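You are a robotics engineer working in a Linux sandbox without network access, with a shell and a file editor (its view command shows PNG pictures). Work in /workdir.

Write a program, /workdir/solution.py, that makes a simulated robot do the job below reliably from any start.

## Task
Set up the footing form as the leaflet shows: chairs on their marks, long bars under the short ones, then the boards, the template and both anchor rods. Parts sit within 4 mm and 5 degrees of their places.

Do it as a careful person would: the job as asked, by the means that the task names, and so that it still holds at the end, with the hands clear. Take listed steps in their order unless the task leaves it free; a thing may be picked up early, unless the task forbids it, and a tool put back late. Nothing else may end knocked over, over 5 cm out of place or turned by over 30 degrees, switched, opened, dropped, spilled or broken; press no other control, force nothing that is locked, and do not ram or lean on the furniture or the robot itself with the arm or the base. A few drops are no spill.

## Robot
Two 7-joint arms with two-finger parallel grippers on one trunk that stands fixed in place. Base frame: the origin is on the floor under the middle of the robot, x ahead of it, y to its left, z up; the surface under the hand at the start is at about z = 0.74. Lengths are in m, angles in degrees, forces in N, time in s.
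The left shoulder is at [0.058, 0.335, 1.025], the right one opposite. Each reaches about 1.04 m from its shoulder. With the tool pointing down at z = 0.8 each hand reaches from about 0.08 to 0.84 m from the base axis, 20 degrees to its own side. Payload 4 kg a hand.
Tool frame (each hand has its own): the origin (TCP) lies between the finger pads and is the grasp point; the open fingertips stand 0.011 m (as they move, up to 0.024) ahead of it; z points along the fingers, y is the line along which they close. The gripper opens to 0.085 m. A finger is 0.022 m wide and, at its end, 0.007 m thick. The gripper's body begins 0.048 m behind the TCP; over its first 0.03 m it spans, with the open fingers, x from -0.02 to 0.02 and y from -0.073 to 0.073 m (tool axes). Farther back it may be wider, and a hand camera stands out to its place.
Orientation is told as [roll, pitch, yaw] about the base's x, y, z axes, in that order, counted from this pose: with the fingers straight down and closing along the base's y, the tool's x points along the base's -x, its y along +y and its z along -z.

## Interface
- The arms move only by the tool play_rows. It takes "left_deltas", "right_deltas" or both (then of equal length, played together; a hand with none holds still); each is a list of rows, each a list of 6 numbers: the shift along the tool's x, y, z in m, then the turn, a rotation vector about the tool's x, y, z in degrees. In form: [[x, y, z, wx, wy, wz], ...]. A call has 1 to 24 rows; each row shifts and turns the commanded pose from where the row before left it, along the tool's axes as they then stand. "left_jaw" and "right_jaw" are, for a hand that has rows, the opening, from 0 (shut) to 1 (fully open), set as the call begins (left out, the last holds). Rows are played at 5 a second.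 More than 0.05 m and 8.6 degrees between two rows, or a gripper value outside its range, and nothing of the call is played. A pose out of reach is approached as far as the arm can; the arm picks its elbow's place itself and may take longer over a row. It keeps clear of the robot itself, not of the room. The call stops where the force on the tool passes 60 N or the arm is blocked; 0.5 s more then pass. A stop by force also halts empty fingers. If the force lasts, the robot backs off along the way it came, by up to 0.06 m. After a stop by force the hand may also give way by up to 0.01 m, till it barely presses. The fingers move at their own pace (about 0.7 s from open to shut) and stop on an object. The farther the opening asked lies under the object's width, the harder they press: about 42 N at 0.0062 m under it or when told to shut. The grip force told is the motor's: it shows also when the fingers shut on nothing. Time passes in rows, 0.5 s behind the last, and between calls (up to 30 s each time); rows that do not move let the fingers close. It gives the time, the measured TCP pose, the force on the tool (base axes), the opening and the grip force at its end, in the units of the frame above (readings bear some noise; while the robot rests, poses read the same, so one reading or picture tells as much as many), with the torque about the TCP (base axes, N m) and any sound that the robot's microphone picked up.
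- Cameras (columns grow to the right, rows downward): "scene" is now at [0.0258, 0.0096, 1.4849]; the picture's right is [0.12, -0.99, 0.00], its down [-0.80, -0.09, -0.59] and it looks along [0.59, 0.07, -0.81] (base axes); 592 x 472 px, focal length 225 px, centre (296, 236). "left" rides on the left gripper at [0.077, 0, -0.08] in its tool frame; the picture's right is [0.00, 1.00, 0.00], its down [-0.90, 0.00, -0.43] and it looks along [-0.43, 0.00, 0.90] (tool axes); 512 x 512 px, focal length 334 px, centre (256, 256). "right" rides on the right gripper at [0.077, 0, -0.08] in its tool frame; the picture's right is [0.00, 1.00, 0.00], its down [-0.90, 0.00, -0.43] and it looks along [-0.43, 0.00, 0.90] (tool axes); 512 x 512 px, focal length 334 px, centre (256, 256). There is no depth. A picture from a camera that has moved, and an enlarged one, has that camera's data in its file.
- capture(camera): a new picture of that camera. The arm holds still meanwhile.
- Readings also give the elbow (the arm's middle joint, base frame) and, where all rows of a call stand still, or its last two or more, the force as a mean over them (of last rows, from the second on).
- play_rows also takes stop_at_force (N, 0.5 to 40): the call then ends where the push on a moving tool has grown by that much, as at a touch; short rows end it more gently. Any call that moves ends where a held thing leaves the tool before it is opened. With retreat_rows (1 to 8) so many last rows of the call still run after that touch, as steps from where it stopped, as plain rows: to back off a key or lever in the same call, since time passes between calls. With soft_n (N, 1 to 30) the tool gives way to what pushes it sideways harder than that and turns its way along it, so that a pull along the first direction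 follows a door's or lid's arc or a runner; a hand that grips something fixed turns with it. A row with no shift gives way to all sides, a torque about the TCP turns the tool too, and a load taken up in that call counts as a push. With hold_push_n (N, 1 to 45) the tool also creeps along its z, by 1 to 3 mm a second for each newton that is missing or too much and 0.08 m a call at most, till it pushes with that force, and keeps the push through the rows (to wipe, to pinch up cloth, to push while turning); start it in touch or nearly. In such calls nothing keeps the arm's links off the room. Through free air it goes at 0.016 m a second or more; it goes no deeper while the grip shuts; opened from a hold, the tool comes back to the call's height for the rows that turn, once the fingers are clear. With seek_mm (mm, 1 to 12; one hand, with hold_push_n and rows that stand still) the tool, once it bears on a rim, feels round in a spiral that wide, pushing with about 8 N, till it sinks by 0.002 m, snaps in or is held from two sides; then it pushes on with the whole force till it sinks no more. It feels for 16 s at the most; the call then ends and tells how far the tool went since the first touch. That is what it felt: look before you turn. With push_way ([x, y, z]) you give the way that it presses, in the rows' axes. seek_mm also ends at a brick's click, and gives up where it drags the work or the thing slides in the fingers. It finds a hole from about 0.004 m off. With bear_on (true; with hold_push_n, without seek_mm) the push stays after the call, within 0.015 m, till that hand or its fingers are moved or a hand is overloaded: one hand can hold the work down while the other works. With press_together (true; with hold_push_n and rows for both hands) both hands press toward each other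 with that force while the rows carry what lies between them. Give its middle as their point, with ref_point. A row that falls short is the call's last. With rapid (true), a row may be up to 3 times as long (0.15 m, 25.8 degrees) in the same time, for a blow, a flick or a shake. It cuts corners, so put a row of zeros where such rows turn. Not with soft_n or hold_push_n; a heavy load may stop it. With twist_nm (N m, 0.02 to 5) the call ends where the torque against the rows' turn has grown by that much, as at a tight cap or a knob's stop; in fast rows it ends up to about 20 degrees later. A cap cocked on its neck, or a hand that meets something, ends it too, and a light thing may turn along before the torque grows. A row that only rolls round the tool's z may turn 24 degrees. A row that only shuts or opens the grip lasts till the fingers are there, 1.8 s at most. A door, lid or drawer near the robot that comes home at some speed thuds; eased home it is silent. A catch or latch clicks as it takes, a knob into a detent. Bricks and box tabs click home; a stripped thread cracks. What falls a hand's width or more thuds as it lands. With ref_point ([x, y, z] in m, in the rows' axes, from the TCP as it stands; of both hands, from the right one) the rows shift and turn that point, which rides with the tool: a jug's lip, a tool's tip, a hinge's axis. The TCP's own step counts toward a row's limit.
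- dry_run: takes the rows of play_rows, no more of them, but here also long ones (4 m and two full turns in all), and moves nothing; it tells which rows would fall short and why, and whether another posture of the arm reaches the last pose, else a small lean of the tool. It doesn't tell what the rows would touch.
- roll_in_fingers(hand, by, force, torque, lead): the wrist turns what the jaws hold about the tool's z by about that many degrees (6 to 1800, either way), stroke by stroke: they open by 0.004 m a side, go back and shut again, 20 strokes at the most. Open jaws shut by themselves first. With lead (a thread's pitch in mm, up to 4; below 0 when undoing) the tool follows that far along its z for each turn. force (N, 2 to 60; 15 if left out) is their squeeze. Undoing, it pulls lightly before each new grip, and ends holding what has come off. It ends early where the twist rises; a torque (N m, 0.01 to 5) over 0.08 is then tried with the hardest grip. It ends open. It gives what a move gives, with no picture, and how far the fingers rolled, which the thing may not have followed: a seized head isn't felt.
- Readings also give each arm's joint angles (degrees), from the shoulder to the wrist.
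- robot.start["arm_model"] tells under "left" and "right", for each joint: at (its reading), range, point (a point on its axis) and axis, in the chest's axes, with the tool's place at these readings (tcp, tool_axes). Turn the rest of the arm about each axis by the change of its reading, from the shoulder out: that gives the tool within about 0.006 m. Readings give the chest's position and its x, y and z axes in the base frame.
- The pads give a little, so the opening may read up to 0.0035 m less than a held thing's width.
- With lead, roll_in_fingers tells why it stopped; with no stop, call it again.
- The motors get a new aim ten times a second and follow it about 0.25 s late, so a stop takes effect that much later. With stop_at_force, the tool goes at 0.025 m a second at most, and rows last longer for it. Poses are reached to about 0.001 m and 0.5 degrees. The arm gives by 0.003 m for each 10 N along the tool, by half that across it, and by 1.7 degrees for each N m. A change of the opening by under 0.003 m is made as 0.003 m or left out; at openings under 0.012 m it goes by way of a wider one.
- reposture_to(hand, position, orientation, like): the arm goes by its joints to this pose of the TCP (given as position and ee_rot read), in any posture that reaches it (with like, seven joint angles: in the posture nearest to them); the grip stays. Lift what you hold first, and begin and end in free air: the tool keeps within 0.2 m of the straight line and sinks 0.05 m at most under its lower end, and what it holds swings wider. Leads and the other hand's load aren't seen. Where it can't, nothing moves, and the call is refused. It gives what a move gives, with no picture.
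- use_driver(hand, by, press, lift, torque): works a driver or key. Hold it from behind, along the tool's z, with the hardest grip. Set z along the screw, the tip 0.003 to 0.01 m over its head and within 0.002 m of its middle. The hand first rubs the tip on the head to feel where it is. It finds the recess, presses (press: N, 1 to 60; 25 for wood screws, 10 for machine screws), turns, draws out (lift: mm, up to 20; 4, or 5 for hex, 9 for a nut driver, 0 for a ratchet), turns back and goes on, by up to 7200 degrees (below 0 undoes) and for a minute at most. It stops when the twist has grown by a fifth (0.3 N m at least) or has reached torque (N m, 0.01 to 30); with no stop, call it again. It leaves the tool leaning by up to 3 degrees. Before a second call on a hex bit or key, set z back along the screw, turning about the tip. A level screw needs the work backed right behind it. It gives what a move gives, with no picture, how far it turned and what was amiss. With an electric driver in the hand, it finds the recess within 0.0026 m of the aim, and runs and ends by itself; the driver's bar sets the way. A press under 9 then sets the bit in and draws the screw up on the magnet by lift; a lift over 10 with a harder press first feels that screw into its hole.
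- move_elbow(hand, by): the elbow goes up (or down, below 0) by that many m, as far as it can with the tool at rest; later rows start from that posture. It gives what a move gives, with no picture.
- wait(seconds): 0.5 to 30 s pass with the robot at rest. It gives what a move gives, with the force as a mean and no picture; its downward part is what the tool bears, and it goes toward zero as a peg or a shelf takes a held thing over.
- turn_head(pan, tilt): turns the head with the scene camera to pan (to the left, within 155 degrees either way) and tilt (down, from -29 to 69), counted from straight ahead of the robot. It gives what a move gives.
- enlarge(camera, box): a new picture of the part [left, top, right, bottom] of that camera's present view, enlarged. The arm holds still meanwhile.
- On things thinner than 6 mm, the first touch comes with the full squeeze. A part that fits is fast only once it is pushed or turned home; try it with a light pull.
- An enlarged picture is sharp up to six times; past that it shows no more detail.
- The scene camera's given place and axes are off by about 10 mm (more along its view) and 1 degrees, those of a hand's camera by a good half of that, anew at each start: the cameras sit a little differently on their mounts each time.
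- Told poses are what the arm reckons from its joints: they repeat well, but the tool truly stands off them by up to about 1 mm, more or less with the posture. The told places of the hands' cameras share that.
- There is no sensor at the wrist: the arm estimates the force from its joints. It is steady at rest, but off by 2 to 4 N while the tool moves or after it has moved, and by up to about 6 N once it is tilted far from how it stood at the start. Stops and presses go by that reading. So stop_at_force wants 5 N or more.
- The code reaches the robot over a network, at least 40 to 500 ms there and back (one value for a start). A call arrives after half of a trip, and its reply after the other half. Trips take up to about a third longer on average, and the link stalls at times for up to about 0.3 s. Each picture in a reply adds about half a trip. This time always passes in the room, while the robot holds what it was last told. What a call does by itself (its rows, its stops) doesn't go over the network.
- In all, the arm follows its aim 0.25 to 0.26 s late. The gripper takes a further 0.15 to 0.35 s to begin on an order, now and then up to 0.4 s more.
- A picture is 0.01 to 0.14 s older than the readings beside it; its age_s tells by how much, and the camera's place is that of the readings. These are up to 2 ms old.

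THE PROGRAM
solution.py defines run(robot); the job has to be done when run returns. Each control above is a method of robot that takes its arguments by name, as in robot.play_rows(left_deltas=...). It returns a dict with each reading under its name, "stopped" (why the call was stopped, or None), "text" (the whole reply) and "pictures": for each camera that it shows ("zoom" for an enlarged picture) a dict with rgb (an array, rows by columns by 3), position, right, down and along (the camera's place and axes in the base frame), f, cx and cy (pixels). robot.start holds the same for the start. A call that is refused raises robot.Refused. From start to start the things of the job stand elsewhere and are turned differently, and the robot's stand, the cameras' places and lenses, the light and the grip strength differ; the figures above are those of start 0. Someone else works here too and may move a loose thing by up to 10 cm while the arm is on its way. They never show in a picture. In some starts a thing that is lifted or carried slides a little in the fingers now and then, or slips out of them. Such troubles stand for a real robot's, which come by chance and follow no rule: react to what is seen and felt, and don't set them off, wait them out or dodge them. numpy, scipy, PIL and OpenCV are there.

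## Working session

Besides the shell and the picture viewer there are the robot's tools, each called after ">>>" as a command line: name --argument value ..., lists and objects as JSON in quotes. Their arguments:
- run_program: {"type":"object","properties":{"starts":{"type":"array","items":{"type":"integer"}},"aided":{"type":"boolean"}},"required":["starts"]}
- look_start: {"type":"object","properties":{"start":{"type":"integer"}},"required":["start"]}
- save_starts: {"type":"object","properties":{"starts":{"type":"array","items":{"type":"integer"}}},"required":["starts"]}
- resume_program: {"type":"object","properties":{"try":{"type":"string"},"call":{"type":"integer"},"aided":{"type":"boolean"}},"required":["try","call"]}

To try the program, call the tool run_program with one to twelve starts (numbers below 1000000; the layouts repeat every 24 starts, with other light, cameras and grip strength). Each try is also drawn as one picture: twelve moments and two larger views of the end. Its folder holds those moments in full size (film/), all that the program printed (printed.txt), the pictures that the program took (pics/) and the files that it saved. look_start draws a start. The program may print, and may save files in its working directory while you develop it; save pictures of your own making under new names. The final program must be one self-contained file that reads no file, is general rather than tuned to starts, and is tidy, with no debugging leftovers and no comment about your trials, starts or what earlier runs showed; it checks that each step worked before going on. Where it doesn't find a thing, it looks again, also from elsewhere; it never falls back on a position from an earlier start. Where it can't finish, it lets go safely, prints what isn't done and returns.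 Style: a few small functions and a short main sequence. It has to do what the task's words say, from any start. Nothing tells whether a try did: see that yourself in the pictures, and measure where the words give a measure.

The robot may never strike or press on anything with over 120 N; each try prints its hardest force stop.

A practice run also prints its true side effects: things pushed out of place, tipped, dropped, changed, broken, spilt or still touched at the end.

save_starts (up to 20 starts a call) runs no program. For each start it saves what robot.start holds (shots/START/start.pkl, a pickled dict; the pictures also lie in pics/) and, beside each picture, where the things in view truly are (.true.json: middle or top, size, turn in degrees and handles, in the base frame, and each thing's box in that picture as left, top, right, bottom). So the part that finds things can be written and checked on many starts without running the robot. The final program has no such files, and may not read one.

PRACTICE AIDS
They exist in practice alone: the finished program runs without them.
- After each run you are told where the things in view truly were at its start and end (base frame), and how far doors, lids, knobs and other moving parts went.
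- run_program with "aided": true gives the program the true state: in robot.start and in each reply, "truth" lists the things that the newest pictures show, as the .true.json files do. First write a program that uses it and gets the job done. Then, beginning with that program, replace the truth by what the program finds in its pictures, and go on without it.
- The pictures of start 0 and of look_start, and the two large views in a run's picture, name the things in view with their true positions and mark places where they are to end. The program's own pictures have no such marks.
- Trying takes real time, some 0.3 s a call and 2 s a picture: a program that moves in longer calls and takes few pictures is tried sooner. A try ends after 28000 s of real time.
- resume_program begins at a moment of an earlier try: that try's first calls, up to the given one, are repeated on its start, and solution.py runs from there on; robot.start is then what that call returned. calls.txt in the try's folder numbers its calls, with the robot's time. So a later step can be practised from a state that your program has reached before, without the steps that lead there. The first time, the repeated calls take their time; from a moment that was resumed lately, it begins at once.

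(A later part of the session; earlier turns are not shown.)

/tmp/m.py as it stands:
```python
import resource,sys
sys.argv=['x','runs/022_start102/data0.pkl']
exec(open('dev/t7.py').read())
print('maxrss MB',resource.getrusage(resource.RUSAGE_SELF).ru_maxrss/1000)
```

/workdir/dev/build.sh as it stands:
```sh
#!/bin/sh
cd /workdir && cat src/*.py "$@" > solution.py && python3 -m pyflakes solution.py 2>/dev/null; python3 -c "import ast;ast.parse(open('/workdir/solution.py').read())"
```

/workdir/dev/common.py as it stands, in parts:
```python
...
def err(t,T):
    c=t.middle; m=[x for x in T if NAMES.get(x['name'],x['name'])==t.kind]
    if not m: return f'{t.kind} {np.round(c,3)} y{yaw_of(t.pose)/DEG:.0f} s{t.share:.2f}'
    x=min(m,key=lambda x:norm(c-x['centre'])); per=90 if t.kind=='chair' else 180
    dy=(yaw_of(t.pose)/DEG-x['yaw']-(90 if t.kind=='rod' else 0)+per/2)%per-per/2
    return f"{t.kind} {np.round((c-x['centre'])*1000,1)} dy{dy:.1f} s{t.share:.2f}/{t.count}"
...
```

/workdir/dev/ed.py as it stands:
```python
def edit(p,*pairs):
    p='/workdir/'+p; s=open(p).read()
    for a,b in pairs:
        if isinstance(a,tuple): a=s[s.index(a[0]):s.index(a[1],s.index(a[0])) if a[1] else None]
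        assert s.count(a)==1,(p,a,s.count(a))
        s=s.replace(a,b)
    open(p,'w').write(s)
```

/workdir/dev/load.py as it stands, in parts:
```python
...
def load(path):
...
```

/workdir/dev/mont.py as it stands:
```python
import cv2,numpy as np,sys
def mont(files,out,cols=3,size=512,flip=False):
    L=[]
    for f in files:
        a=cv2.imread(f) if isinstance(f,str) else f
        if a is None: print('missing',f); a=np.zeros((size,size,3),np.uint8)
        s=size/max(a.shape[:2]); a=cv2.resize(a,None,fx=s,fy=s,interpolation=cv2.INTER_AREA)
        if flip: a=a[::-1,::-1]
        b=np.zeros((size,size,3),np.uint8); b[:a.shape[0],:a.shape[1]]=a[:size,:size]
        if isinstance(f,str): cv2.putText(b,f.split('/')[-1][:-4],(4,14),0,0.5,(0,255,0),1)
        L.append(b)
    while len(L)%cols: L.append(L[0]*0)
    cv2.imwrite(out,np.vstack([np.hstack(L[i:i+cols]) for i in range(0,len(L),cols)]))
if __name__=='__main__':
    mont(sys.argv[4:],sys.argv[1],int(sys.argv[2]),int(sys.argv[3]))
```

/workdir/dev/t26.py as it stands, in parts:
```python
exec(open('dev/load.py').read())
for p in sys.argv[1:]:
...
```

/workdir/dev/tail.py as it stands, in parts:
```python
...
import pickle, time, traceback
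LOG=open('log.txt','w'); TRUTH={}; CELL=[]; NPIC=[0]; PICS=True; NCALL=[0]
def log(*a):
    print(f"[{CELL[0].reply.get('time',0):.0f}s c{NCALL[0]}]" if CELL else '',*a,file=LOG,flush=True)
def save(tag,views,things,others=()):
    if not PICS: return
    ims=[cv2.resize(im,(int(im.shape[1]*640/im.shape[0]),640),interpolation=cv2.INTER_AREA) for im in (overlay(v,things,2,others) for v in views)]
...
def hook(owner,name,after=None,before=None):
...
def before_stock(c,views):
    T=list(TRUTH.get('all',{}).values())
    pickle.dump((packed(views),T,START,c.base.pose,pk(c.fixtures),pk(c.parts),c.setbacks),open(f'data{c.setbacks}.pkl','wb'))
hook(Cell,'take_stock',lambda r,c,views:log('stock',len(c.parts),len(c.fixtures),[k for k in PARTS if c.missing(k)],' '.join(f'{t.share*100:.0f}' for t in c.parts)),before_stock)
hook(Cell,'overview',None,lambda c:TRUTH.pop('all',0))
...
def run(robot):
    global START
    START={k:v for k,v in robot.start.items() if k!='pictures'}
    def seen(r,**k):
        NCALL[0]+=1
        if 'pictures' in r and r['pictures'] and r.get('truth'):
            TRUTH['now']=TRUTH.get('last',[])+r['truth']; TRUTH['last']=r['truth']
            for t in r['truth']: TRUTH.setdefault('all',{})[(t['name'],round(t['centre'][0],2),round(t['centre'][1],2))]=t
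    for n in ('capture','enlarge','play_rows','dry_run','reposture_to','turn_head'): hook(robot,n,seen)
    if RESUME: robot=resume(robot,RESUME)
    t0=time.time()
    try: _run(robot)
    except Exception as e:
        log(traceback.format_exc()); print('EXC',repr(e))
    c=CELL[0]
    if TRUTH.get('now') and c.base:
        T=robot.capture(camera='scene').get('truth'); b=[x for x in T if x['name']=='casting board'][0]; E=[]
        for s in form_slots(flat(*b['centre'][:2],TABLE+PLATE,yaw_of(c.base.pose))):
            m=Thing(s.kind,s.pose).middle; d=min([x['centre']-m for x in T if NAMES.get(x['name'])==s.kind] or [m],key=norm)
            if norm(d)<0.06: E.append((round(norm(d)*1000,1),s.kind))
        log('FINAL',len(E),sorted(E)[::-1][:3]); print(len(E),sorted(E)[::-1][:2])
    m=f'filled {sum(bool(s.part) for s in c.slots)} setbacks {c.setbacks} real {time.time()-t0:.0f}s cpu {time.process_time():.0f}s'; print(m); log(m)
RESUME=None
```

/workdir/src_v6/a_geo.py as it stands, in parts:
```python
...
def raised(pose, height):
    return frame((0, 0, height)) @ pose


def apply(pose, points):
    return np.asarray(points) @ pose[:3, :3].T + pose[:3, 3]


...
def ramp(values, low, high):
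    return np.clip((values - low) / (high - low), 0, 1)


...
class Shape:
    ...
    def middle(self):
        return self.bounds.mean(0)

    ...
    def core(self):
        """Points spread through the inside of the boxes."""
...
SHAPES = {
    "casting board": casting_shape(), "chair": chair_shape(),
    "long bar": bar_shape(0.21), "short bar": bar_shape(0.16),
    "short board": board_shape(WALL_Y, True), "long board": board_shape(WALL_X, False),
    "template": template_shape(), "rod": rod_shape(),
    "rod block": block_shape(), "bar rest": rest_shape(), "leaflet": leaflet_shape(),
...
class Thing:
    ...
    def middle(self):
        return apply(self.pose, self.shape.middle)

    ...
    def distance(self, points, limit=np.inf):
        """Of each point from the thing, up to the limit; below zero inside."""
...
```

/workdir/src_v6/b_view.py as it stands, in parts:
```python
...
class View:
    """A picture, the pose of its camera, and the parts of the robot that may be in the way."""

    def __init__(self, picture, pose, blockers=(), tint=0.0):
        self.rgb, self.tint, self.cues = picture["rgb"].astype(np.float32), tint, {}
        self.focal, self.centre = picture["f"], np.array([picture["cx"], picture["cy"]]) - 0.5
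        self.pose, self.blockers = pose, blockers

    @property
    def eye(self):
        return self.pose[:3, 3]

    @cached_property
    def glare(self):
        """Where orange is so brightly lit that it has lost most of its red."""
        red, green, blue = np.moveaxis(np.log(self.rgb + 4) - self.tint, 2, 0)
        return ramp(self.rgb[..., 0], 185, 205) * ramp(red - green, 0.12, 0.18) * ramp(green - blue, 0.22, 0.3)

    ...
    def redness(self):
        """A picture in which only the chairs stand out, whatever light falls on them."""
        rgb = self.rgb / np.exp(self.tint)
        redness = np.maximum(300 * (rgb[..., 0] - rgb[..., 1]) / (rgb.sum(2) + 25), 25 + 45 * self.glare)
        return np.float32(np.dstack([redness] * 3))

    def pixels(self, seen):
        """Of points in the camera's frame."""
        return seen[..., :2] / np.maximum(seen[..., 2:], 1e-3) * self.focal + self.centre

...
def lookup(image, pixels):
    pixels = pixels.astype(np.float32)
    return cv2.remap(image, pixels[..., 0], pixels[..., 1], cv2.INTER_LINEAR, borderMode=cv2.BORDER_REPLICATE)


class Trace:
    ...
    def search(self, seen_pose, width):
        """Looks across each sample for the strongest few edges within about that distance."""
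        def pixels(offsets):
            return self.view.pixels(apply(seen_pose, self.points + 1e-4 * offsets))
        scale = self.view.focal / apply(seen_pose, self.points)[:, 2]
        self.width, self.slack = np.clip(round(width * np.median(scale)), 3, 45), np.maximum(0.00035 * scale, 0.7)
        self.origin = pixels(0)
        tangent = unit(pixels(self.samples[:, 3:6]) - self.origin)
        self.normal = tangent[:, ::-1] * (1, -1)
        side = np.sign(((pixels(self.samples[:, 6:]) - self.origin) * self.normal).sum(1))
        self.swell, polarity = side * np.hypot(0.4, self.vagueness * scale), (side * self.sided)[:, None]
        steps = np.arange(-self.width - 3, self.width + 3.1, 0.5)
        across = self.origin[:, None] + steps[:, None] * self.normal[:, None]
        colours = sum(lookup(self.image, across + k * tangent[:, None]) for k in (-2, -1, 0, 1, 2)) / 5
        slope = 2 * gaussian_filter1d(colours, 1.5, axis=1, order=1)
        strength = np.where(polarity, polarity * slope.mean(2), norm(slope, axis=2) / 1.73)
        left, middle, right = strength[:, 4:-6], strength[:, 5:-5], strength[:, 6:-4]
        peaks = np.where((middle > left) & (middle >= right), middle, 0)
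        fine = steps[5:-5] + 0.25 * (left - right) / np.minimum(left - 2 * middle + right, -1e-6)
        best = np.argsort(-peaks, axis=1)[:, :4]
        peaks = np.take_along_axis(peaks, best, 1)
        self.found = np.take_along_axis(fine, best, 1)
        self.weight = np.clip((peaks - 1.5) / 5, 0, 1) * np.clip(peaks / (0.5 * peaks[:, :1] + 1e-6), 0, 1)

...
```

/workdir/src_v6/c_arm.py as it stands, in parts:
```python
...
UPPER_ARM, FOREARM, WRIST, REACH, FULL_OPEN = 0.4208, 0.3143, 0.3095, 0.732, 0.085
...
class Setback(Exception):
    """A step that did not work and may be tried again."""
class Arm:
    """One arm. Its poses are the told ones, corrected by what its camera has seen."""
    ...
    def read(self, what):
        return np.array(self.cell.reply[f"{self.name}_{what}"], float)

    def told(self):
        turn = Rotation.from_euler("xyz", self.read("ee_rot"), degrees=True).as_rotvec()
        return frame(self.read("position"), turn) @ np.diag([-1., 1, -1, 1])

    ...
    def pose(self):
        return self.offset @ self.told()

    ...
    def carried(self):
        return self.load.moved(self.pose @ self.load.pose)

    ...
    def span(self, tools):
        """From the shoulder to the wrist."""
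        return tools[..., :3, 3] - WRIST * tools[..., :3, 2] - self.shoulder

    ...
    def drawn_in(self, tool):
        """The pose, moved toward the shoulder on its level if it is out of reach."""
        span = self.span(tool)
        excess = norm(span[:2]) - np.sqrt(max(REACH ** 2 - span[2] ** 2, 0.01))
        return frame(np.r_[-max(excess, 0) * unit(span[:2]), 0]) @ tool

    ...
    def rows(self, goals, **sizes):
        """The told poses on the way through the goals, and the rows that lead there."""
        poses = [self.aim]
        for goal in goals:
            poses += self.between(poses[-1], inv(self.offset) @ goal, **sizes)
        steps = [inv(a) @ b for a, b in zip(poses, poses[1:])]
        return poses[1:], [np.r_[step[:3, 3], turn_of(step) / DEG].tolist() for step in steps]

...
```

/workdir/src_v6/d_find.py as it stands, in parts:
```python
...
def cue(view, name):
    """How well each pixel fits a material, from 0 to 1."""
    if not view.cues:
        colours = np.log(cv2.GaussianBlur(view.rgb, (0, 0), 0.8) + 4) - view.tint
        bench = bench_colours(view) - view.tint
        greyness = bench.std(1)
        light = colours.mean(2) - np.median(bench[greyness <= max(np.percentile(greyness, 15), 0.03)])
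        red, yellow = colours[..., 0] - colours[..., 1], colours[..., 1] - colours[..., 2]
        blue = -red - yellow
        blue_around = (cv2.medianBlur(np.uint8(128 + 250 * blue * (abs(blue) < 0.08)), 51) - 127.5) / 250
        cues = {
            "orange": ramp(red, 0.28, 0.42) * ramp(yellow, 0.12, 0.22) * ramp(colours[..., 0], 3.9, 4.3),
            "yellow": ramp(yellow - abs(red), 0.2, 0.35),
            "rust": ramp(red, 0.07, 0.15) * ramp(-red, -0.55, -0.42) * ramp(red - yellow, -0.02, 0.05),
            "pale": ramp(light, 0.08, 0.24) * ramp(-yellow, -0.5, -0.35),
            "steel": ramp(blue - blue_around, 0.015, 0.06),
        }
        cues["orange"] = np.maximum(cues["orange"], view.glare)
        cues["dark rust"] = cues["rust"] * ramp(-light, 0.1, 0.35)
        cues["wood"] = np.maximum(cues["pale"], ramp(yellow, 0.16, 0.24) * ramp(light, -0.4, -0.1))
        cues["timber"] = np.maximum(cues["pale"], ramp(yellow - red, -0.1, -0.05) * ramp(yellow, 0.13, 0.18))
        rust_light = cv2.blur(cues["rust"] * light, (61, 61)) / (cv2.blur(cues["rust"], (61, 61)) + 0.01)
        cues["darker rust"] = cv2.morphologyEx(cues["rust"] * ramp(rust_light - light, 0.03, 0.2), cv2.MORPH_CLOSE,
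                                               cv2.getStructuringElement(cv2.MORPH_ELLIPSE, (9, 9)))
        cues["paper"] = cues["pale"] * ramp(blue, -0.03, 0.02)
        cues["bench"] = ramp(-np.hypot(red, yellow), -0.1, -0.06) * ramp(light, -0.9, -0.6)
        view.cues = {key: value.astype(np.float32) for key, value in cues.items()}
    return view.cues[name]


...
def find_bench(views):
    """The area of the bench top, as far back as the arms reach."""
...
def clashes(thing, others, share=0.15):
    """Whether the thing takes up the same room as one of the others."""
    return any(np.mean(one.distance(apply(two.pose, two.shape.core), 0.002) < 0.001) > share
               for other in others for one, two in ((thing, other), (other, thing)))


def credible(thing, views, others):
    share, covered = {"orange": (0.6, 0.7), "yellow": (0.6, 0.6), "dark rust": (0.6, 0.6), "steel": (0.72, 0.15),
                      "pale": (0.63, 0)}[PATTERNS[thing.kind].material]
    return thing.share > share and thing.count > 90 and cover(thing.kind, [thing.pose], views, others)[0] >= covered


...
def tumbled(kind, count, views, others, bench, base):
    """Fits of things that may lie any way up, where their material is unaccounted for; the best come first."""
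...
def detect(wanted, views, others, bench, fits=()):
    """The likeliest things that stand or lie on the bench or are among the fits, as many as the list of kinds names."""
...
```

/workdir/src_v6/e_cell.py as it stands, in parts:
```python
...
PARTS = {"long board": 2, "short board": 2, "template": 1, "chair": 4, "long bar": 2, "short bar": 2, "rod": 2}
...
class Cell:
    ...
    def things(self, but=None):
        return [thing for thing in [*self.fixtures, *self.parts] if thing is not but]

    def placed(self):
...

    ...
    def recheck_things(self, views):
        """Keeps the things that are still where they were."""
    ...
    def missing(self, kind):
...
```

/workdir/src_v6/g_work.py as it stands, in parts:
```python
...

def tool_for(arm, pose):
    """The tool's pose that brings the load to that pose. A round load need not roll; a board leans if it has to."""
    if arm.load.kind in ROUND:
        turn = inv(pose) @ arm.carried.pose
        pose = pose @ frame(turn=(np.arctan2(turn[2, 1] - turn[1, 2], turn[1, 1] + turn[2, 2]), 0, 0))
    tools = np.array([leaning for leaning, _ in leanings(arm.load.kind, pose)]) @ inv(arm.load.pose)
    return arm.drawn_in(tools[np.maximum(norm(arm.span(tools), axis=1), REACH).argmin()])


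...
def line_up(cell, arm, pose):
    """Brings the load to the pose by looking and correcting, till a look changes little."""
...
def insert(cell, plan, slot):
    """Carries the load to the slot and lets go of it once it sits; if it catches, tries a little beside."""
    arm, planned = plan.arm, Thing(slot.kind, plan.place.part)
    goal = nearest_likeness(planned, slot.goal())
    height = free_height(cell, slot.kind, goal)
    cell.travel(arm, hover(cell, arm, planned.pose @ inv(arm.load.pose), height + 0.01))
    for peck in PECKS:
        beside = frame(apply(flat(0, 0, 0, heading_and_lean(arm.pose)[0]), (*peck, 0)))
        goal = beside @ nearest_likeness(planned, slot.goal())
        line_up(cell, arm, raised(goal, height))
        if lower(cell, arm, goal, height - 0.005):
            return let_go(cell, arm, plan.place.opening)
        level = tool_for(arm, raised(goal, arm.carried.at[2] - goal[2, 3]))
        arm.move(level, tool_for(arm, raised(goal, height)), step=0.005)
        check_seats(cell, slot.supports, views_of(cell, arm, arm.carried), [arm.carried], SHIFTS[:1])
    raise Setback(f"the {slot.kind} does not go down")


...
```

View /tmp/crop.jpg

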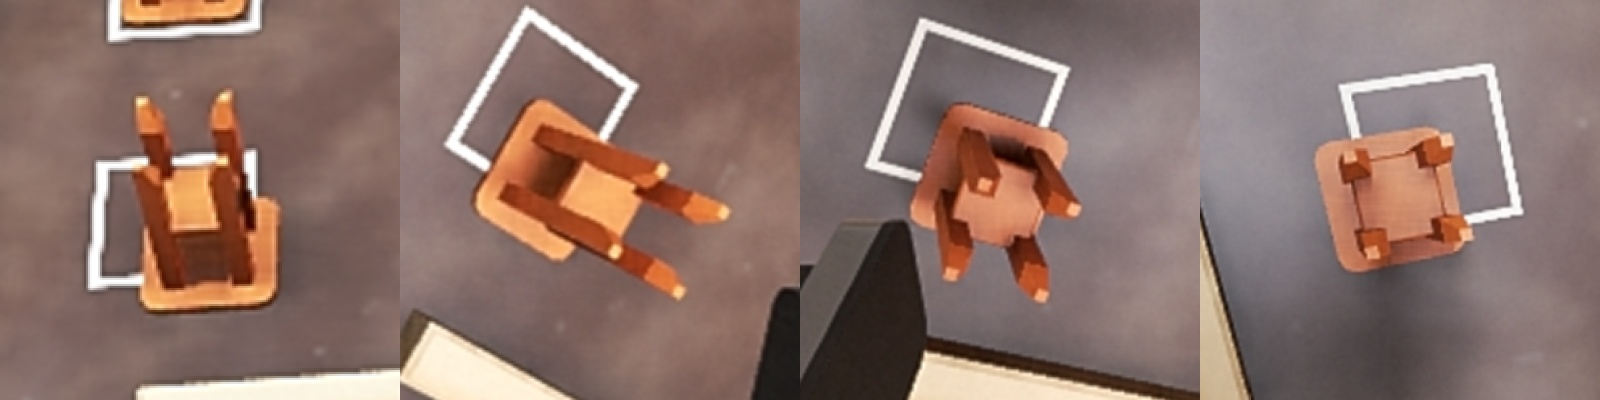

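```bash
cd /workdir && cat > dev/t27.py <<'E'
exec(open('dev/load.py').read())
for a in sys.argv[1:]:
    p,kind=a.split(':'); kind=kind.replace('_',' '); c,vs,T=load(p); c.bench=find_bench(vs[:3]); c.recheck_things(vs)
    _cl=climb
    def climb(*a):
        g=_cl(*a); print('  guess',err(g,T),g.pose[2,:3].round(2),len(a[1])); return g
    F=tumbled(kind,c.missing(kind),vs,c.things(),c.bench,c.base); print(a,'missing',c.missing(kind))
    for f in F[:4]: print('   ',err(f,T),'up',f.pose[2,:3].round(2),'cred',credible(f,vs,c.things()),'clash',clashes(f,c.things()))
    climb=_cl
E
python3 dev/t27.py runs/022_start111/data1.pkl:chair runs/022_start111/data2.pkl:chair runs/022_start111/data3.pkl:chair
```

```text
  guess chair [0.9 1.2 0.6] dy0.8 s0.00/0 [-0.02 -0.01  1.  ] 273
runs/022_start111/data1.pkl:chair missing 1
    chair [0.5 0.4 0. ] dy0.3 s0.93/460 up [-0. -0.  1.] cred True clash False
  guess chair [0.9 0.5 0.1] dy0.2 s0.00/0 [-0.02 -0.01  1.  ] 231
runs/022_start111/data2.pkl:chair missing 1
  guess chair [0.6 0.5 0. ] dy1.2 s0.00/0 [ 0.01 -0.02  1.  ] 282
runs/022_start111/data3.pkl:chair missing 1
    chair [ 0.7  0.4 -0.7] dy0.4 s0.88/388 up [ 0. -0.  1.] cred True clash False
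```

```bash
cd /workdir && cat > /tmp/d.py <<'E'
exec(open('dev/load.py').read())
for p in ('data1','data2','data3'):
    c,vs,T=load(f'runs/022_start111/{p}.pkl'); c.bench=find_bench(vs[:3]); c.recheck_things(vs)
    _b=best_near
    def best_near(t,*a):
        r=_b(t,*a); print('  bn',err(t,T),'->',err(r,T),clashes(r,c.things()),credible(r,vs,c.things())); return r
    F=tumbled('chair',1,vs,c.things(),c.bench,c.base)
    print([err(t,T) for t in detect(['chair'],vs,c.things(),c.bench,F)])
    best_near=_b
print(np.unique(SHAPES['chair'].core[:,2].round(4),return_counts=True))
E
python3 /tmp/d.py; sed -n '/^class Shape/,/^class Thing/p' src/a_geo.py | sed -n 1,150p
```

```text
  bn chair [318.4 635.2 -12. ] dy-15.0 s0.00/0 -> chair [304.9 636.3 -12. ] dy-12.8 s0.19/62 False False
  bn chair [296.1 627.6 -12. ] dy36.0 s0.00/0 -> chair [291.4 633.1 -12. ] dy35.8 s0.14/121 False False
  bn chair [-168.6 -643.8  -12. ] dy-15.0 s0.00/0 -> chair [-169.  -644.7  -12. ] dy-4.3 s0.11/179 False False
  bn chair [-101.7 -648.   -12. ] dy-8.5 s0.00/0 -> chair [ -92.1 -645.9  -12. ] dy-4.6 s0.39/217 False False
  bn chair [ -33.2 -647.1  -12. ] dy-3.0 s0.00/0 -> chair [ -43.6 -645.1  -12. ] dy-4.4 s0.44/238 False False
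  bn chair [-143. -644.  -12.] dy-4.0 s0.00/0 -> chair [-148.3 -645.   -12. ] dy-5.5 s0.35/179 False False
  bn chair [  68.6 -644.   -12. ] dy41.5 s0.00/0 -> chair [  76.5 -650.1  -12. ] dy31.1 s0.17/304 False False
  bn chair [ 275.2 -656.6  -12. ] dy41.5 s0.00/0 -> chair [ 265.2 -656.2  -12. ] dy-4.2 s0.33/203 False False
  bn chair [0.5 0.4 0. ] dy0.3 s0.93/460 -> chair [0.5 0.4 0. ] dy0.2 s0.93/460 False True
['chair [0.5 0.4 0. ] dy0.2 s0.93/460']
  bn chair [322.3 637.  -12. ] dy-13.0 s0.00/0 -> chair [322.  634.5 -12. ] dy-11.0 s0.25/62 False False
  bn chair [302.1 631.6 -12. ] dy31.5 s0.00/0 -> chair [299.3 634.9 -12. ] dy18.6 s0.30/55 False False
  bn chair [311. 617. -12.] dy5.0 s0.00/0 -> chair [306.1 613.9 -12. ] dy7.8 s0.03/72 False False
  bn chair [ 300. -655.  -12.] dy-4.0 s0.00/0 -> chair [ 299.1 -651.5  -12. ] dy-4.0 s0.20/208 False False
  bn chair [299.3 634.9 -12. ] dy18.6 s0.30/55 -> chair [300.6 634.3 -12. ] dy7.4 s0.31/65 False False
  bn chair [322.  634.5 -12. ] dy-11.0 s0.25/62 -> chair [322.  634.4 -12. ] dy-9.4 s0.23/66 False False
  bn chair [ 299.1 -651.5  -12. ] dy-4.0 s0.20/208 -> chair [ 301.1 -651.7  -12. ] dy-3.9 s0.20/207 False False
  bn chair [306.1 613.9 -12. ] dy7.8 s0.03/72 -> chair [306.1 613.6 -12. ] dy8.1 s0.03/67 False False
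[]
  bn chair [315.4 636.1 -12. ] dy7.0 s0.00/0 -> chair [302.9 635.3 -12. ] dy3.7 s0.40/56 False False
  bn chair [294.9 626.5 -12. ] dy36.0 s0.00/0 -> chair [291.3 632.9 -12. ] dy35.7 s0.17/104 False False
  bn chair [-145.  -647.5  -12. ] dy21.5 s0.00/0 -> chair [-142.8 -654.2  -12. ] dy0.1 s0.30/168 False False
  bn chair [  75.2 -656.6  -12. ] dy-44.0 s0.00/0 -> chair [  76.1 -659.7  -12. ] dy-43.9 s0.21/298 False False
  bn chair [-110.8 -649.6  -12. ] dy27.0 s0.00/0 -> chair [-116.1 -655.7  -12. ] dy-3.6 s0.28/193 False False
  bn chair [ 0.7  0.4 -0.7] dy0.4 s0.88/388 -> chair [ 0.7  0.4 -0. ] dy0.3 s0.90/415 False True
['chair [ 0.7  0.4 -0. ] dy0.3 s0.90/415']
(array([0.0018, 0.0068, 0.0135, 0.0201, 0.0268, 0.0277, 0.0334, 0.04  ,
       0.0467, 0.0525, 0.0575]), array([36,  4,  4,  4,  4, 16,  4,  4,  4,  4,  4]))
class Shape:
    """Boxes and cylinders (along x) that hide and obstruct, and edges to match in pictures.

    An edge sample is a row: point, tangent, and the side that is brighter (zero if unknown).
    """

    def __init__(self, spacing=0.004, vagueness=0.0004):
        self.spacing, self.vagueness, self.boxes, self.cylinders = spacing, vagueness, [], []
        self.edges = np.zeros((0, 9))

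    def box(self, x, y, z):
        self.boxes.append(np.sort([x, y, z]).T)

    def cylinder(self, start, end, radius):
        self.cylinders.append((start, end, radius))
        self.box((start, end), (-radius, radius), (-radius, radius))

    def line(self, a, b, bright=(0, 0, 0)):
        a, b = np.array(a, float), np.array(b, float)
        count = max(1, round(norm(b - a) / self.spacing))
        rows = [np.r_[a + (b - a) * (i + 0.5) / count, unit(b - a), bright] for i in range(count)]
        self.edges = np.vstack([self.edges, rows])

    def outline(self, x, y, z, inside=0, corner=0.0):
        """A level rectangle; inside is 1 where it is brighter than its surroundings, -1 where darker."""
        (x0, x1), (y0, y1) = sorted(x), sorted(y)
        for side, sign in ((y0, inside), (y1, -inside)):
            self.line((x0 + corner, side, z), (x1 - corner, side, z), (0, sign, 0))
        for side, sign in ((x0, inside), (x1, -inside)):
            self.line((side, y0 + corner, z), (side, y1 - corner, z), (sign, 0, 0))

    def uprights(self, xs, ys, z):
        for x, y in product(xs, ys):
            self.line((x, y, z[0]), (x, y, z[1]))

    def hole(self, x, z, radius):
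        for angle in np.arange(12) * np.pi / 6:
            out = np.array([np.cos(angle), np.sin(angle), 0])
            self.edges = np.vstack([self.edges, np.r_[(x, 0, z) + radius * out, -out[1], out[0], 0, out]])

    def samples(self, eye):
        """The edges, with the outlines that the cylinders show to an eye in the shape's frame."""
        rows = [self.edges]
        toward = np.r_[0, unit(eye[1:])]
        across = np.cross((1, 0, 0), toward)
        for start, end, radius in self.cylinders:
            count = max(1, round((end - start) / self.spacing))
            along = np.outer(start + (end - start) * (np.arange(count) + 0.5) / count, (1, 0, 0))
            cosine = min(radius / max(norm(eye[1:]), 1e-6), 1)
            for sign in (-1, 1):
                out = cosine * toward + sign * np.sqrt(1 - cosine ** 2) * across
                rows.append(np.c_[along + radius * out, np.tile(np.r_[1, 0, 0, out], (count, 1))])
            for x, sign in ((start, -1), (end, 1)):
                facing = np.sign(eye[0] - x) == sign
                angles = np.linspace(-1.1, 1.1, int(radius / 0.0009)) + np.pi * facing
                out = np.outer(np.cos(angles), toward) + np.outer(np.sin(angles), across)
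                rows.append(np.c_[(x, 0, 0) + radius * out, np.cross((1, 0, 0), out),
                                  np.tile((sign, 0, 0), (len(out), 1))])
        return np.vstack(rows)

    @cached_property
    def corners(self):
        return np.array([corner for low, high in self.boxes for corner in product(*zip(low, high))])

    @cached_property
    def bounds(self):
        return np.array([self.corners.min(0), self.corners.max(0)])

    @cached_property
    def middle(self):
        return self.bounds.mean(0)

    @cached_property
    def size(self):
        return self.bounds[1] - self.bounds[0]

    @cached_property
    def core(self):
        """Points spread through the inside of the boxes."""
        points = []
        for low, high in self.boxes:
            counts = np.ceil((high - low) / max(2.5 * self.spacing, 0.0075)).astype(int)
            axes = [a + (b - a) * (np.arange(n) + 0.5) / n for a, b, n in zip(low, high, counts)]
            points.append(np.stack(np.meshgrid(*axes), -1).reshape(-1, 3))
        return np.vstack(points)

    @cached_property
    def skin(self):
        """Points on the surface, closer on the thin pieces."""
        points = []
        for low, high in self.boxes:
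            spacing = np.clip((high - low).min() / 3, 0.003, 0.012)
            axes = [np.linspace(a, b, int(np.ceil((b - a) / spacing)) + 1) for a, b in zip(low, high)]
            grid = np.stack(np.meshgrid(*axes), -1).reshape(-1, 3)
            points.append(grid[((grid == low) | (grid == high)).any(1)])
            if self.cylinders:
                points[-1][:, 1:] *= high[1] / np.maximum(norm(points[-1][:, 1:], axis=1, keepdims=True), high[1])
        return np.vstack(points)


def both(half):
    return -half, half


THICK, HIGH, NOTCH, NOTCH_DEPTH, TAB = 0.019, 0.0889, 0.0206, 0.045, 0.0196
MARK_X, MARK_Y = 0.075, 0.05
WALL_X, WALL_Y = 0.1365, 0.1111
PLATE, SEAT, CHAIR_HIGH, POSTS, PIN = 0.012, 0.0297, 0.06, 0.027, 0.016
BAR, GROOVE = 0.0127, 0.0127
ROD_HOLE, ROD_BELOW, NUT_TOP, ROD_TOP, WASHER = 0.035, 0.08, 0.014, 0.035, 0.016


def casting_shape():
    shape = Shape(0.007, 0.00015)
    shape.box(both(0.1845), both(0.157), (-PLATE, 0))
    shape.outline(both(0.1843), both(0.157), -0.0005)
    for x, y in product(both(MARK_X), both(MARK_Y)):
        for half, inside in ((0.0245, 1), (0.0215, -1)):
            shape.outline((x - half, x + half), (y - half, y + half), 0, inside, 0.003)
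    for sign in (-1, 1):
        for x, y in (((sign * 0.147, sign * 0.166), both(0.07)), (both(0.08), (sign * 0.1215, sign * 0.1405))):
            shape.box(x, y, (0, 0.0117))
            shape.outline(x, y, 0.0117, 1)
    return shape


def chair_shape():
    shape = Shape(0.002)
    shape.box(both(0.02), both(0.02), (0, 0.0035))
    shape.outline(both(0.02), both(0.02), 0.0035, corner=0.005)
    shape.outline(both(0.02), both(0.02), 0, corner=0.005)
    shape.box(both(0.0115), both(0.0115), (SEAT - 0.004, SEAT))
    shape.outline(both(0.0115), both(0.0115), SEAT, corner=0.005)
    for sx, sy in product((-1, 1), repeat=2):
        x, y = (sx * 0.007, sx * 0.0135), (sy * 0.007, sy * 0.0135)
        tip_x, tip_y = (sx * 0.0105, sx * 0.0135), (sy * 0.0105, sy * 0.0135)
        shape.box(x, y, (0.0035, 0.05))
        shape.box(tip_x, tip_y, (0.05, CHAIR_HIGH))
        shape.uprights(x, y, (0.005, 0.049))
        shape.uprights(x[1:], y[1:], (0.049, CHAIR_HIGH))
        shape.outline(tip_x, tip_y, CHAIR_HIGH)
    return shape


def bar_shape(length):
    shape = Shape()
    shape.cylinder(-length / 2, length / 2, BAR / 2 - 0.0004)
    return shape
```

```bash
cd /workdir && for s in 101 103 105 108 112 113 115 116 118; do echo "== $s"; grep -B7 "not filled short board" runs/022_start$s/log.txt | grep -E "track|sink|inspect|let go" | cut -d']' -f2- | cut -c1-150; done | head -90
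```

```text
== 101
   let go at [ 0.7185 -0.4599  0.7551] F [ 0.2 -1.2  0.1]
   let go at [ 0.6041 -0.5246  0.7559] F [-0.6 -0.6 -0.2]
== 103
   let go at [ 0.4999 -0.3976  0.7556] F [ 0.3 -0.8  0.6]
   let go at [ 0.6114 -0.3997  0.756 ] F [ 0.1  0.6 -0.7]
== 105
   let go at [ 0.718  -0.5406  0.7557] F [ 0.4 -0.5 -1.1]
   let go at [ 0.5649 -0.5962  0.7558] F [-0.3  0.3 -0.3]
== 108
   let go at [ 0.5402 -0.398   0.7561] F [-2.4 -2.2  1.4]
== 112
   let go at [ 0.5001 -0.438   0.7561] F [-0.1 -1.1 -0.4]
== 113
   let go at [ 0.6118 -0.4005  0.7556] F [ 2.2  0.8 -0.7]
   let go at [ 0.5007 -0.3975  0.7559] F [-0.1  0.8 -1.5]
   track short board [15.1 -0.2 -0.7] dy-0.3 s0.80/276 fits 2 inhand [-0.5 -0.8  0.2] [-0.4  0.1  0.5] open 0.0189 #50
   track short board [15.2 -0.  -0. ] dy-0.4 s0.79/278 fits 2 inhand [-0.2 -0.8  0.2] [-0.7  0.   0.1] open 0.0189 #51
    sink to 5: at 4.7 off [0.3 0.3] ang 0.1 [ 0.   0.4 -0.6] 
    sink to -2: at -0.1 off [ 0.9 -0.2] ang 0.2 [2.1 0.5 2.3] 
   let go at [ 0.6548 -0.04    0.7518] F [2.1 0.5 2.3]
   inspect short board [-0.6 -0.1 -2.2] dy-0.8 s0.89/451 off [15.3  0.  -2.6] [ 0.2  0.2 -0. ] others 89 92 93 89 94 87 100 77 88 #52
== 115
   let go at [ 0.4914 -0.4398  0.7564] F [ 0.7  0.6 -3.1]
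== 116
   let go at [ 0.5487 -0.5592  0.7564] F [-1.3  1.4 -1.3]
== 118
   let go at [ 0.5718 -0.4807  0.7563] F [-1.2 -0.4  4.8]
```

```bash
cd /workdir && cat dev/ed.py && python3 - <<'E'
exec(open('dev/ed.py').read())
edit('src/d_find.py',
 ("""        view.cues = {key: value.astype(np.float32) for key, value in cues.items()}
    return view.cues[name]
""","""        view.cues = {key: np.uint8(255 * value + 0.5) for key, value in cues.items()}
    return view.cues[name] / np.float32(255)
"""),
 ('''    """Whether the thing takes up the same room as one of the others."""
    return any(np.mean(one.distance(apply(two.pose, two.shape.core), 0.002) < 0.001) > share
               for other in others for one, two in ((thing, other), (other, thing)))
''','''    """Whether the thing takes up the same room as one of the others; it may rest on the casting board."""
    return any(np.mean(one.distance(apply(two.pose, two.shape.core), 0.002) < least) > share
               for other in others for one, two in ((thing, other), (other, thing))
               for least in [-0.002 if other.kind == "casting board" else 0.001])
'''))
edit('src/b_view.py',
 ("""    @cached_property
    def glare""","""    @property
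    def glare"""),
 ("""        redness = np.maximum(300 * (rgb[..., 0] - rgb[..., 1]) / (rgb.sum(2) + 25), 25 + 45 * self.glare)
        return np.float32(np.dstack([redness] * 3))
""","""        return np.float32(np.maximum(300 * (rgb[..., 0] - rgb[..., 1]) / (rgb.sum(2) + 25), 25 + 45 * self.glare))
"""),
 ("gaussian_filter1d(colours, 1.5","gaussian_filter1d(np.atleast_3d(colours), 1.5"))
edit('src/g_work.py',
 ('''def tool_for(arm, pose):
    """The tool's pose that brings the load to that pose. A round load need not roll; a board leans if it has to."""
''','''def holding_pose(arm, pose):
    """The tool's pose that brings the load to that pose. A round load need not roll; a board leans if it has to."""
'''),
 ('''    return arm.drawn_in(tools[np.maximum(norm(arm.span(tools), axis=1), REACH).argmin()])
''','''    return tools[np.maximum(norm(arm.span(tools), axis=1), REACH).argmin()]


def tool_for(arm, pose):
    return arm.drawn_in(holding_pose(arm, pose))
'''),
 ('''        line_up(cell, arm, raised(goal, height))
''','''        line_up(cell, arm, raised(goal, height))
        if norm(arm.span(holding_pose(arm, goal))) > REACH + 0.003:
            raise Setback(f"the {slot.kind} sits so in the fingers that its place is out of reach")
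'''))
E
python3 /tmp/m.py | tail -4 | cut -c1-200; python3 /tmp/d.py | grep -v bn
```

```text
def edit(p,*pairs):
    p='/workdir/'+p; s=open(p).read()
    for a,b in pairs:
        if isinstance(a,tuple): a=s[s.index(a[0]):s.index(a[1],s.index(a[0])) if a[1] else None]
        assert s.count(a)==1,(p,a,s.count(a))
        s=s.replace(a,b)
    open(p,'w').write(s)
layout runs/022_start102/data0.pkl 19s []
   STAGE rod   [ 0.82 -0.19  0.76] r 23.3 g[ 2. 34.] [c7.3 lean21 tw-10 L0.654 o21] [c8.0 lean21 tw39 L0.486 o21]
  plan 16s
maxrss MB 245.944
['chair [0.5 0.4 0. ] dy0.2 s0.93/461']
['chair [ 0.7 -0.1 -0. ] dy-0.1 s0.86/469']
['chair [ 0.7  0.4 -0. ] dy0.2 s0.88/410']
(array([0.0018, 0.0068, 0.0135, 0.0201, 0.0268, 0.0277, 0.0334, 0.04  ,
       0.0467, 0.0525, 0.0575]), array([36,  4,  4,  4,  4, 16,  4,  4,  4,  4,  4]))
```

```bash
cd /workdir && grep -n "\.rgb\|\"rgb\"" src/*.py | cut -c1-170 && python3 - <<'E'
exec(open('dev/ed.py').read())
edit('src/b_view.py',
 ('picture["rgb"].astype(np.float32), tint','np.uint8(picture["rgb"]), tint'),
 ("np.log(self.rgb + 4) - self.tint","np.log(self.rgb + 4.0) - self.tint"),
 ("""    pixels = pixels.astype(np.float32)
    return cv2.remap(image, pixels[..., 0], pixels[..., 1], cv2.INTER_LINEAR, borderMode=cv2.BORDER_REPLICATE)
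""","""    columns, rows = np.float32(pixels[..., 0]), np.float32(pixels[..., 1])
    return np.float32(cv2.remap(image, columns, rows, cv2.INTER_LINEAR, borderMode=cv2.BORDER_REPLICATE))
"""))
edit('src/d_find.py',("cv2.GaussianBlur(view.rgb, (0, 0), 0.8)","cv2.GaussianBlur(np.float32(view.rgb), (0, 0), 0.8)"))
E
python3 /tmp/m.py | tail -4 | cut -c1-200; python3 /tmp/d.py | grep -v bn; sed -i 's#runs/022_start102/data0.pkl#runs/022_start111/data2.pkl#' /tmp/m.py; python3 /tmp/m.py | tail -5 | cut -c1-200
```

```text
src/b_view.py:9:        self.rgb, self.tint, self.cues = picture["rgb"].astype(np.float32), tint, {}
src/b_view.py:20:        red, green, blue = np.moveaxis(np.log(self.rgb + 4) - self.tint, 2, 0)
src/b_view.py:21:        return ramp(self.rgb[..., 0], 185, 205) * ramp(red - green, 0.12, 0.18) * ramp(green - blue, 0.22, 0.3)
src/b_view.py:26:        rgb = self.rgb / np.exp(self.tint)
src/b_view.py:37:        return ((pixels > margin) & (pixels < np.array(self.rgb.shape[1::-1]) - 1 - margin)).all(-1)
src/b_view.py:47:        mask = np.zeros(self.rgb.shape[:2], np.float32)
src/b_view.py:77:        self.view, self.image, self.vagueness = view, view.rgb, thing.shape.vagueness
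src/d_find.py:22:    return np.log(lookup(view.rgb, view.project(points)[None])[0] + 4) if len(points) else np.full((1, 3), 5.0)
src/d_find.py:39:        colours = np.log(cv2.GaussianBlur(view.rgb, (0, 0), 0.8) + 4) - view.tint
src/d_find.py:412:    view = View({**pictures[0], "rgb": np.max([picture["rgb"] for picture in pictures], 0)}, CAMERA)
src/e_cell.py:49:        pixels, size = self.wide.project(points), np.array(self.wide.rgb.shape[1::-1])
layout runs/022_start102/data0.pkl 19s []
   STAGE rod   [ 0.82 -0.19  0.76] r 23.3 g[ 2. 34.] [c7.3 lean21 tw-10 L0.654 o21] [c8.0 lean21 tw39 L0.486 o21]
  plan 15s
maxrss MB 212.568
['chair [0.6 0.4 0. ] dy0.2 s0.93/459']
['chair [ 0.7 -0.1 -0. ] dy0.0 s0.86/468']
['chair [ 0.7  0.4 -0. ] dy0.3 s0.87/411']
(array([0.0018, 0.0068, 0.0135, 0.0201, 0.0268, 0.0277, 0.0334, 0.04  ,
       0.0467, 0.0525, 0.0575]), array([36,  4,  4,  4,  4, 16,  4,  4,  4,  4,  4]))
layout runs/022_start111/data2.pkl 21s []
   STAGE rod   [ 0.84 -0.21  0.76] r 6.2 g[-24.  18.] [c1.6 lean22 tw-50 L0.693 o25] [c2.6 lean22 tw115 L0.489 o31]
   STAGE rod   [ 0.83 -0.25  0.76] r 5.7 g[-24.  18.] [c0.0 lean22 tw-6 L0.638 o31] [c3.7 lean22 tw130 L0.641 o31]
  plan 15s
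maxrss MB 275.908
```

```bash
cd /workdir && sed -n '1,/^class Shape/p' src/a_geo.py | head -120; python3 - <<'E'
exec(open('dev/ed.py').read())
edit('src/b_view.py',("ramp(self.rgb[..., 0], 185, 205)","ramp(self.rgb[..., 0] / 255, 0.725, 0.805)"))
E
```

```text
"""Sets up the footing form: chairs, long bars, short bars, boards, template, anchor rods.

Parts are found by colour and shape, then measured by fitting their edge models to the
pictures. All poses are 4x4 matrices in the base frame; lengths in m, angles in radians.
"""
from collections import Counter, namedtuple
from contextlib import contextmanager, suppress
from functools import cached_property, lru_cache
from itertools import product

import cv2
import numpy as np
from numpy.linalg import inv, norm
from scipy.linalg import block_diag
from scipy.ndimage import gaussian_filter1d
from scipy.optimize import least_squares
from scipy.spatial.transform import Rotation

DEG = np.pi / 180
TABLE = 0.74


# ---------------------------------------------------------------- geometry

def frame(shift=(0, 0, 0), turn=(0, 0, 0)):
    pose = np.eye(4)
    pose[:3, :3] = cv2.Rodrigues(np.array(turn, float))[0]
    pose[:3, 3] = shift
    return pose


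def flat(x, y, z, yaw=0.0):
    return frame((x, y, z), (0, 0, yaw))


def nudge(six):
    return frame(six[:3], six[3:6])


def raised(pose, height):
    return frame((0, 0, height)) @ pose


def apply(pose, points):
    return np.asarray(points) @ pose[:3, :3].T + pose[:3, 3]


def turn_of(pose):
    return Rotation.from_matrix(pose[:3, :3]).as_rotvec()


def yaw_of(pose):
    return np.arctan2(pose[1, 0] - pose[0, 1], pose[0, 0] + pose[1, 1])


def wrap(angle):
    return (angle + np.pi) % (2 * np.pi) - np.pi


def unit(vectors):
    return vectors / np.maximum(norm(vectors, axis=-1, keepdims=True), 1e-12)


def ramp(values, low, high):
    return np.clip((values - low) / (high - low), 0, 1)


def gap(a, b):
    """Distance and angle between two poses."""
    return norm(a[:3, 3] - b[:3, 3]), norm(turn_of(inv(a) @ b))


def part_way(a, b, share):
    step = inv(a) @ b
    return a @ frame(share * step[:3, 3], share * turn_of(step))


def tool_pose(point, heading, lean=(0, 0)):
    """Fingers down, camera toward the heading, then the fingers swung toward the lean."""
    return frame(point, (lean[1], -lean[0], 0)) @ flat(0, 0, 0, heading) @ np.diag([1., -1, -1, 1])


def heading_and_lean(tools):
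    x, z = tools[..., :3, 0], tools[..., :3, 2]
    ahead = x[..., :2] + z[..., :2] * x[..., 2:] / (1.000001 - z[..., 2:])
    return np.arctan2(ahead[..., 1], ahead[..., 0]), unit(z[..., :2]) * np.arccos(np.clip(-z[..., 2:], -1, 1))


# ---------------------------------------------------------------- shapes

class Shape:
```

```bash
cd /workdir && cat > dev/inject.py <<'E'

# ---- dev: practise recovery by opening the fingers during a carry
import random
RATE,MOST=0.25,4; DROP=[None,0]; CH=random.Random()
def arm_drop(c,part,plan):
    DROP[0]=CH.randint(3,24) if DROP[1]<MOST and CH.random()<RATE*{'chair':.7,'rod':.8}.get(part.kind,1) else None
hook(G,'pick_up',None,arm_drop)
_play=Arm.play
def play(arm,rows,aim,**k):
    if DROP[0] is None or not arm.load or k: return _play(arm,rows,aim,**k)
    if DROP[0]>=len(rows):
        DROP[0]-=len(rows); return _play(arm,rows,aim,**k)
    n,key,jaw=DROP[0],f'{arm.name}_deltas',f'{arm.name}_jaw'; DROP[0]=None; DROP[1]+=1
    if n: arm.robot.play_rows(**{key:rows[:n]})
    arm.robot.play_rows(**{key:(rows[n:n+3]+[[0.]*6]*3)[:3],jaw:min((arm.plan.grip.width+0.012)/FULL_OPEN,1)})
    arm.cell.reply=arm.robot.play_rows(**{key:[[0.]*6]*2,jaw:arm.asked/FULL_OPEN}); arm.aim=arm.told()
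    log('INJECT',arm.load.kind,arm.carried.middle.round(3),'open',arm.read('opening'))
    return False
Arm.play=play
hook(G,'track',None,lambda c,arm:DROP.__setitem__(0,None))
hook(G,'look_closely',None,lambda *a:DROP.__setitem__(0,None))
hook(G,'empty_hand',None,lambda c,arm:DROP.__setitem__(0,None))
E
python3 - <<'E'
exec(open('dev/ed.py').read())
edit('dev/tail.py',("hook(Cell,'take_stock',lambda r,c,views:log('stock',len(c.parts),len(c.fixtures),[k for k in PARTS if c.missing(k)],' '.join(f'{t.share*100:.0f}' for t in c.parts)),before_stock)",
"""OLD=[]
def after_stock(r,c,views):
    T=list(TRUTH.get('all',{}).values())
    log('stock',len(c.parts),len(c.fixtures),'placed',len(c.placed()),[k for k in PARTS if c.missing(k)],*[f'| NEW {err(t,T)} at {t.middle.round(3)} up {t.pose[2,:3].round(2)}' for t in c.parts if c.setbacks and not any(t is o for o in OLD)])
hook(Cell,'take_stock',after_stock,lambda c,v:(OLD.__setitem__(slice(None),c.parts),before_stock(c,v)))"""),
("log('FINAL',len(E),sorted(E)[::-1][:3]); print(len(E),sorted(E)[::-1][:2])","E=[(float(a),b) for a,b in sorted(E)[::-1]]; log('FINAL',len(E),E[:3]); print(len(E),E[:1])"),
("PICS=True; NCALL=[0]","PICS=True; NCALL=[0]\nimport resource,builtins\ndef print(*a,**k):\n    if k or not str(a[0]).startswith('Looking'): builtins.print(*a,**k)\n    else: log(*a)"),
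("cpu {time.process_time():.0f}s'; print(m)","cpu {time.process_time():.0f}s mem {resource.getrusage(0).ru_maxrss//1000}'; print(m)"))
E
dev/build.sh dev/common.py dev/tail.py dev/inject.py; du -sh runs; df -h /workdir | tail -1
```

```text
5.8G	runs
/dev/vda        252G  7.3G   74G   9% /
```

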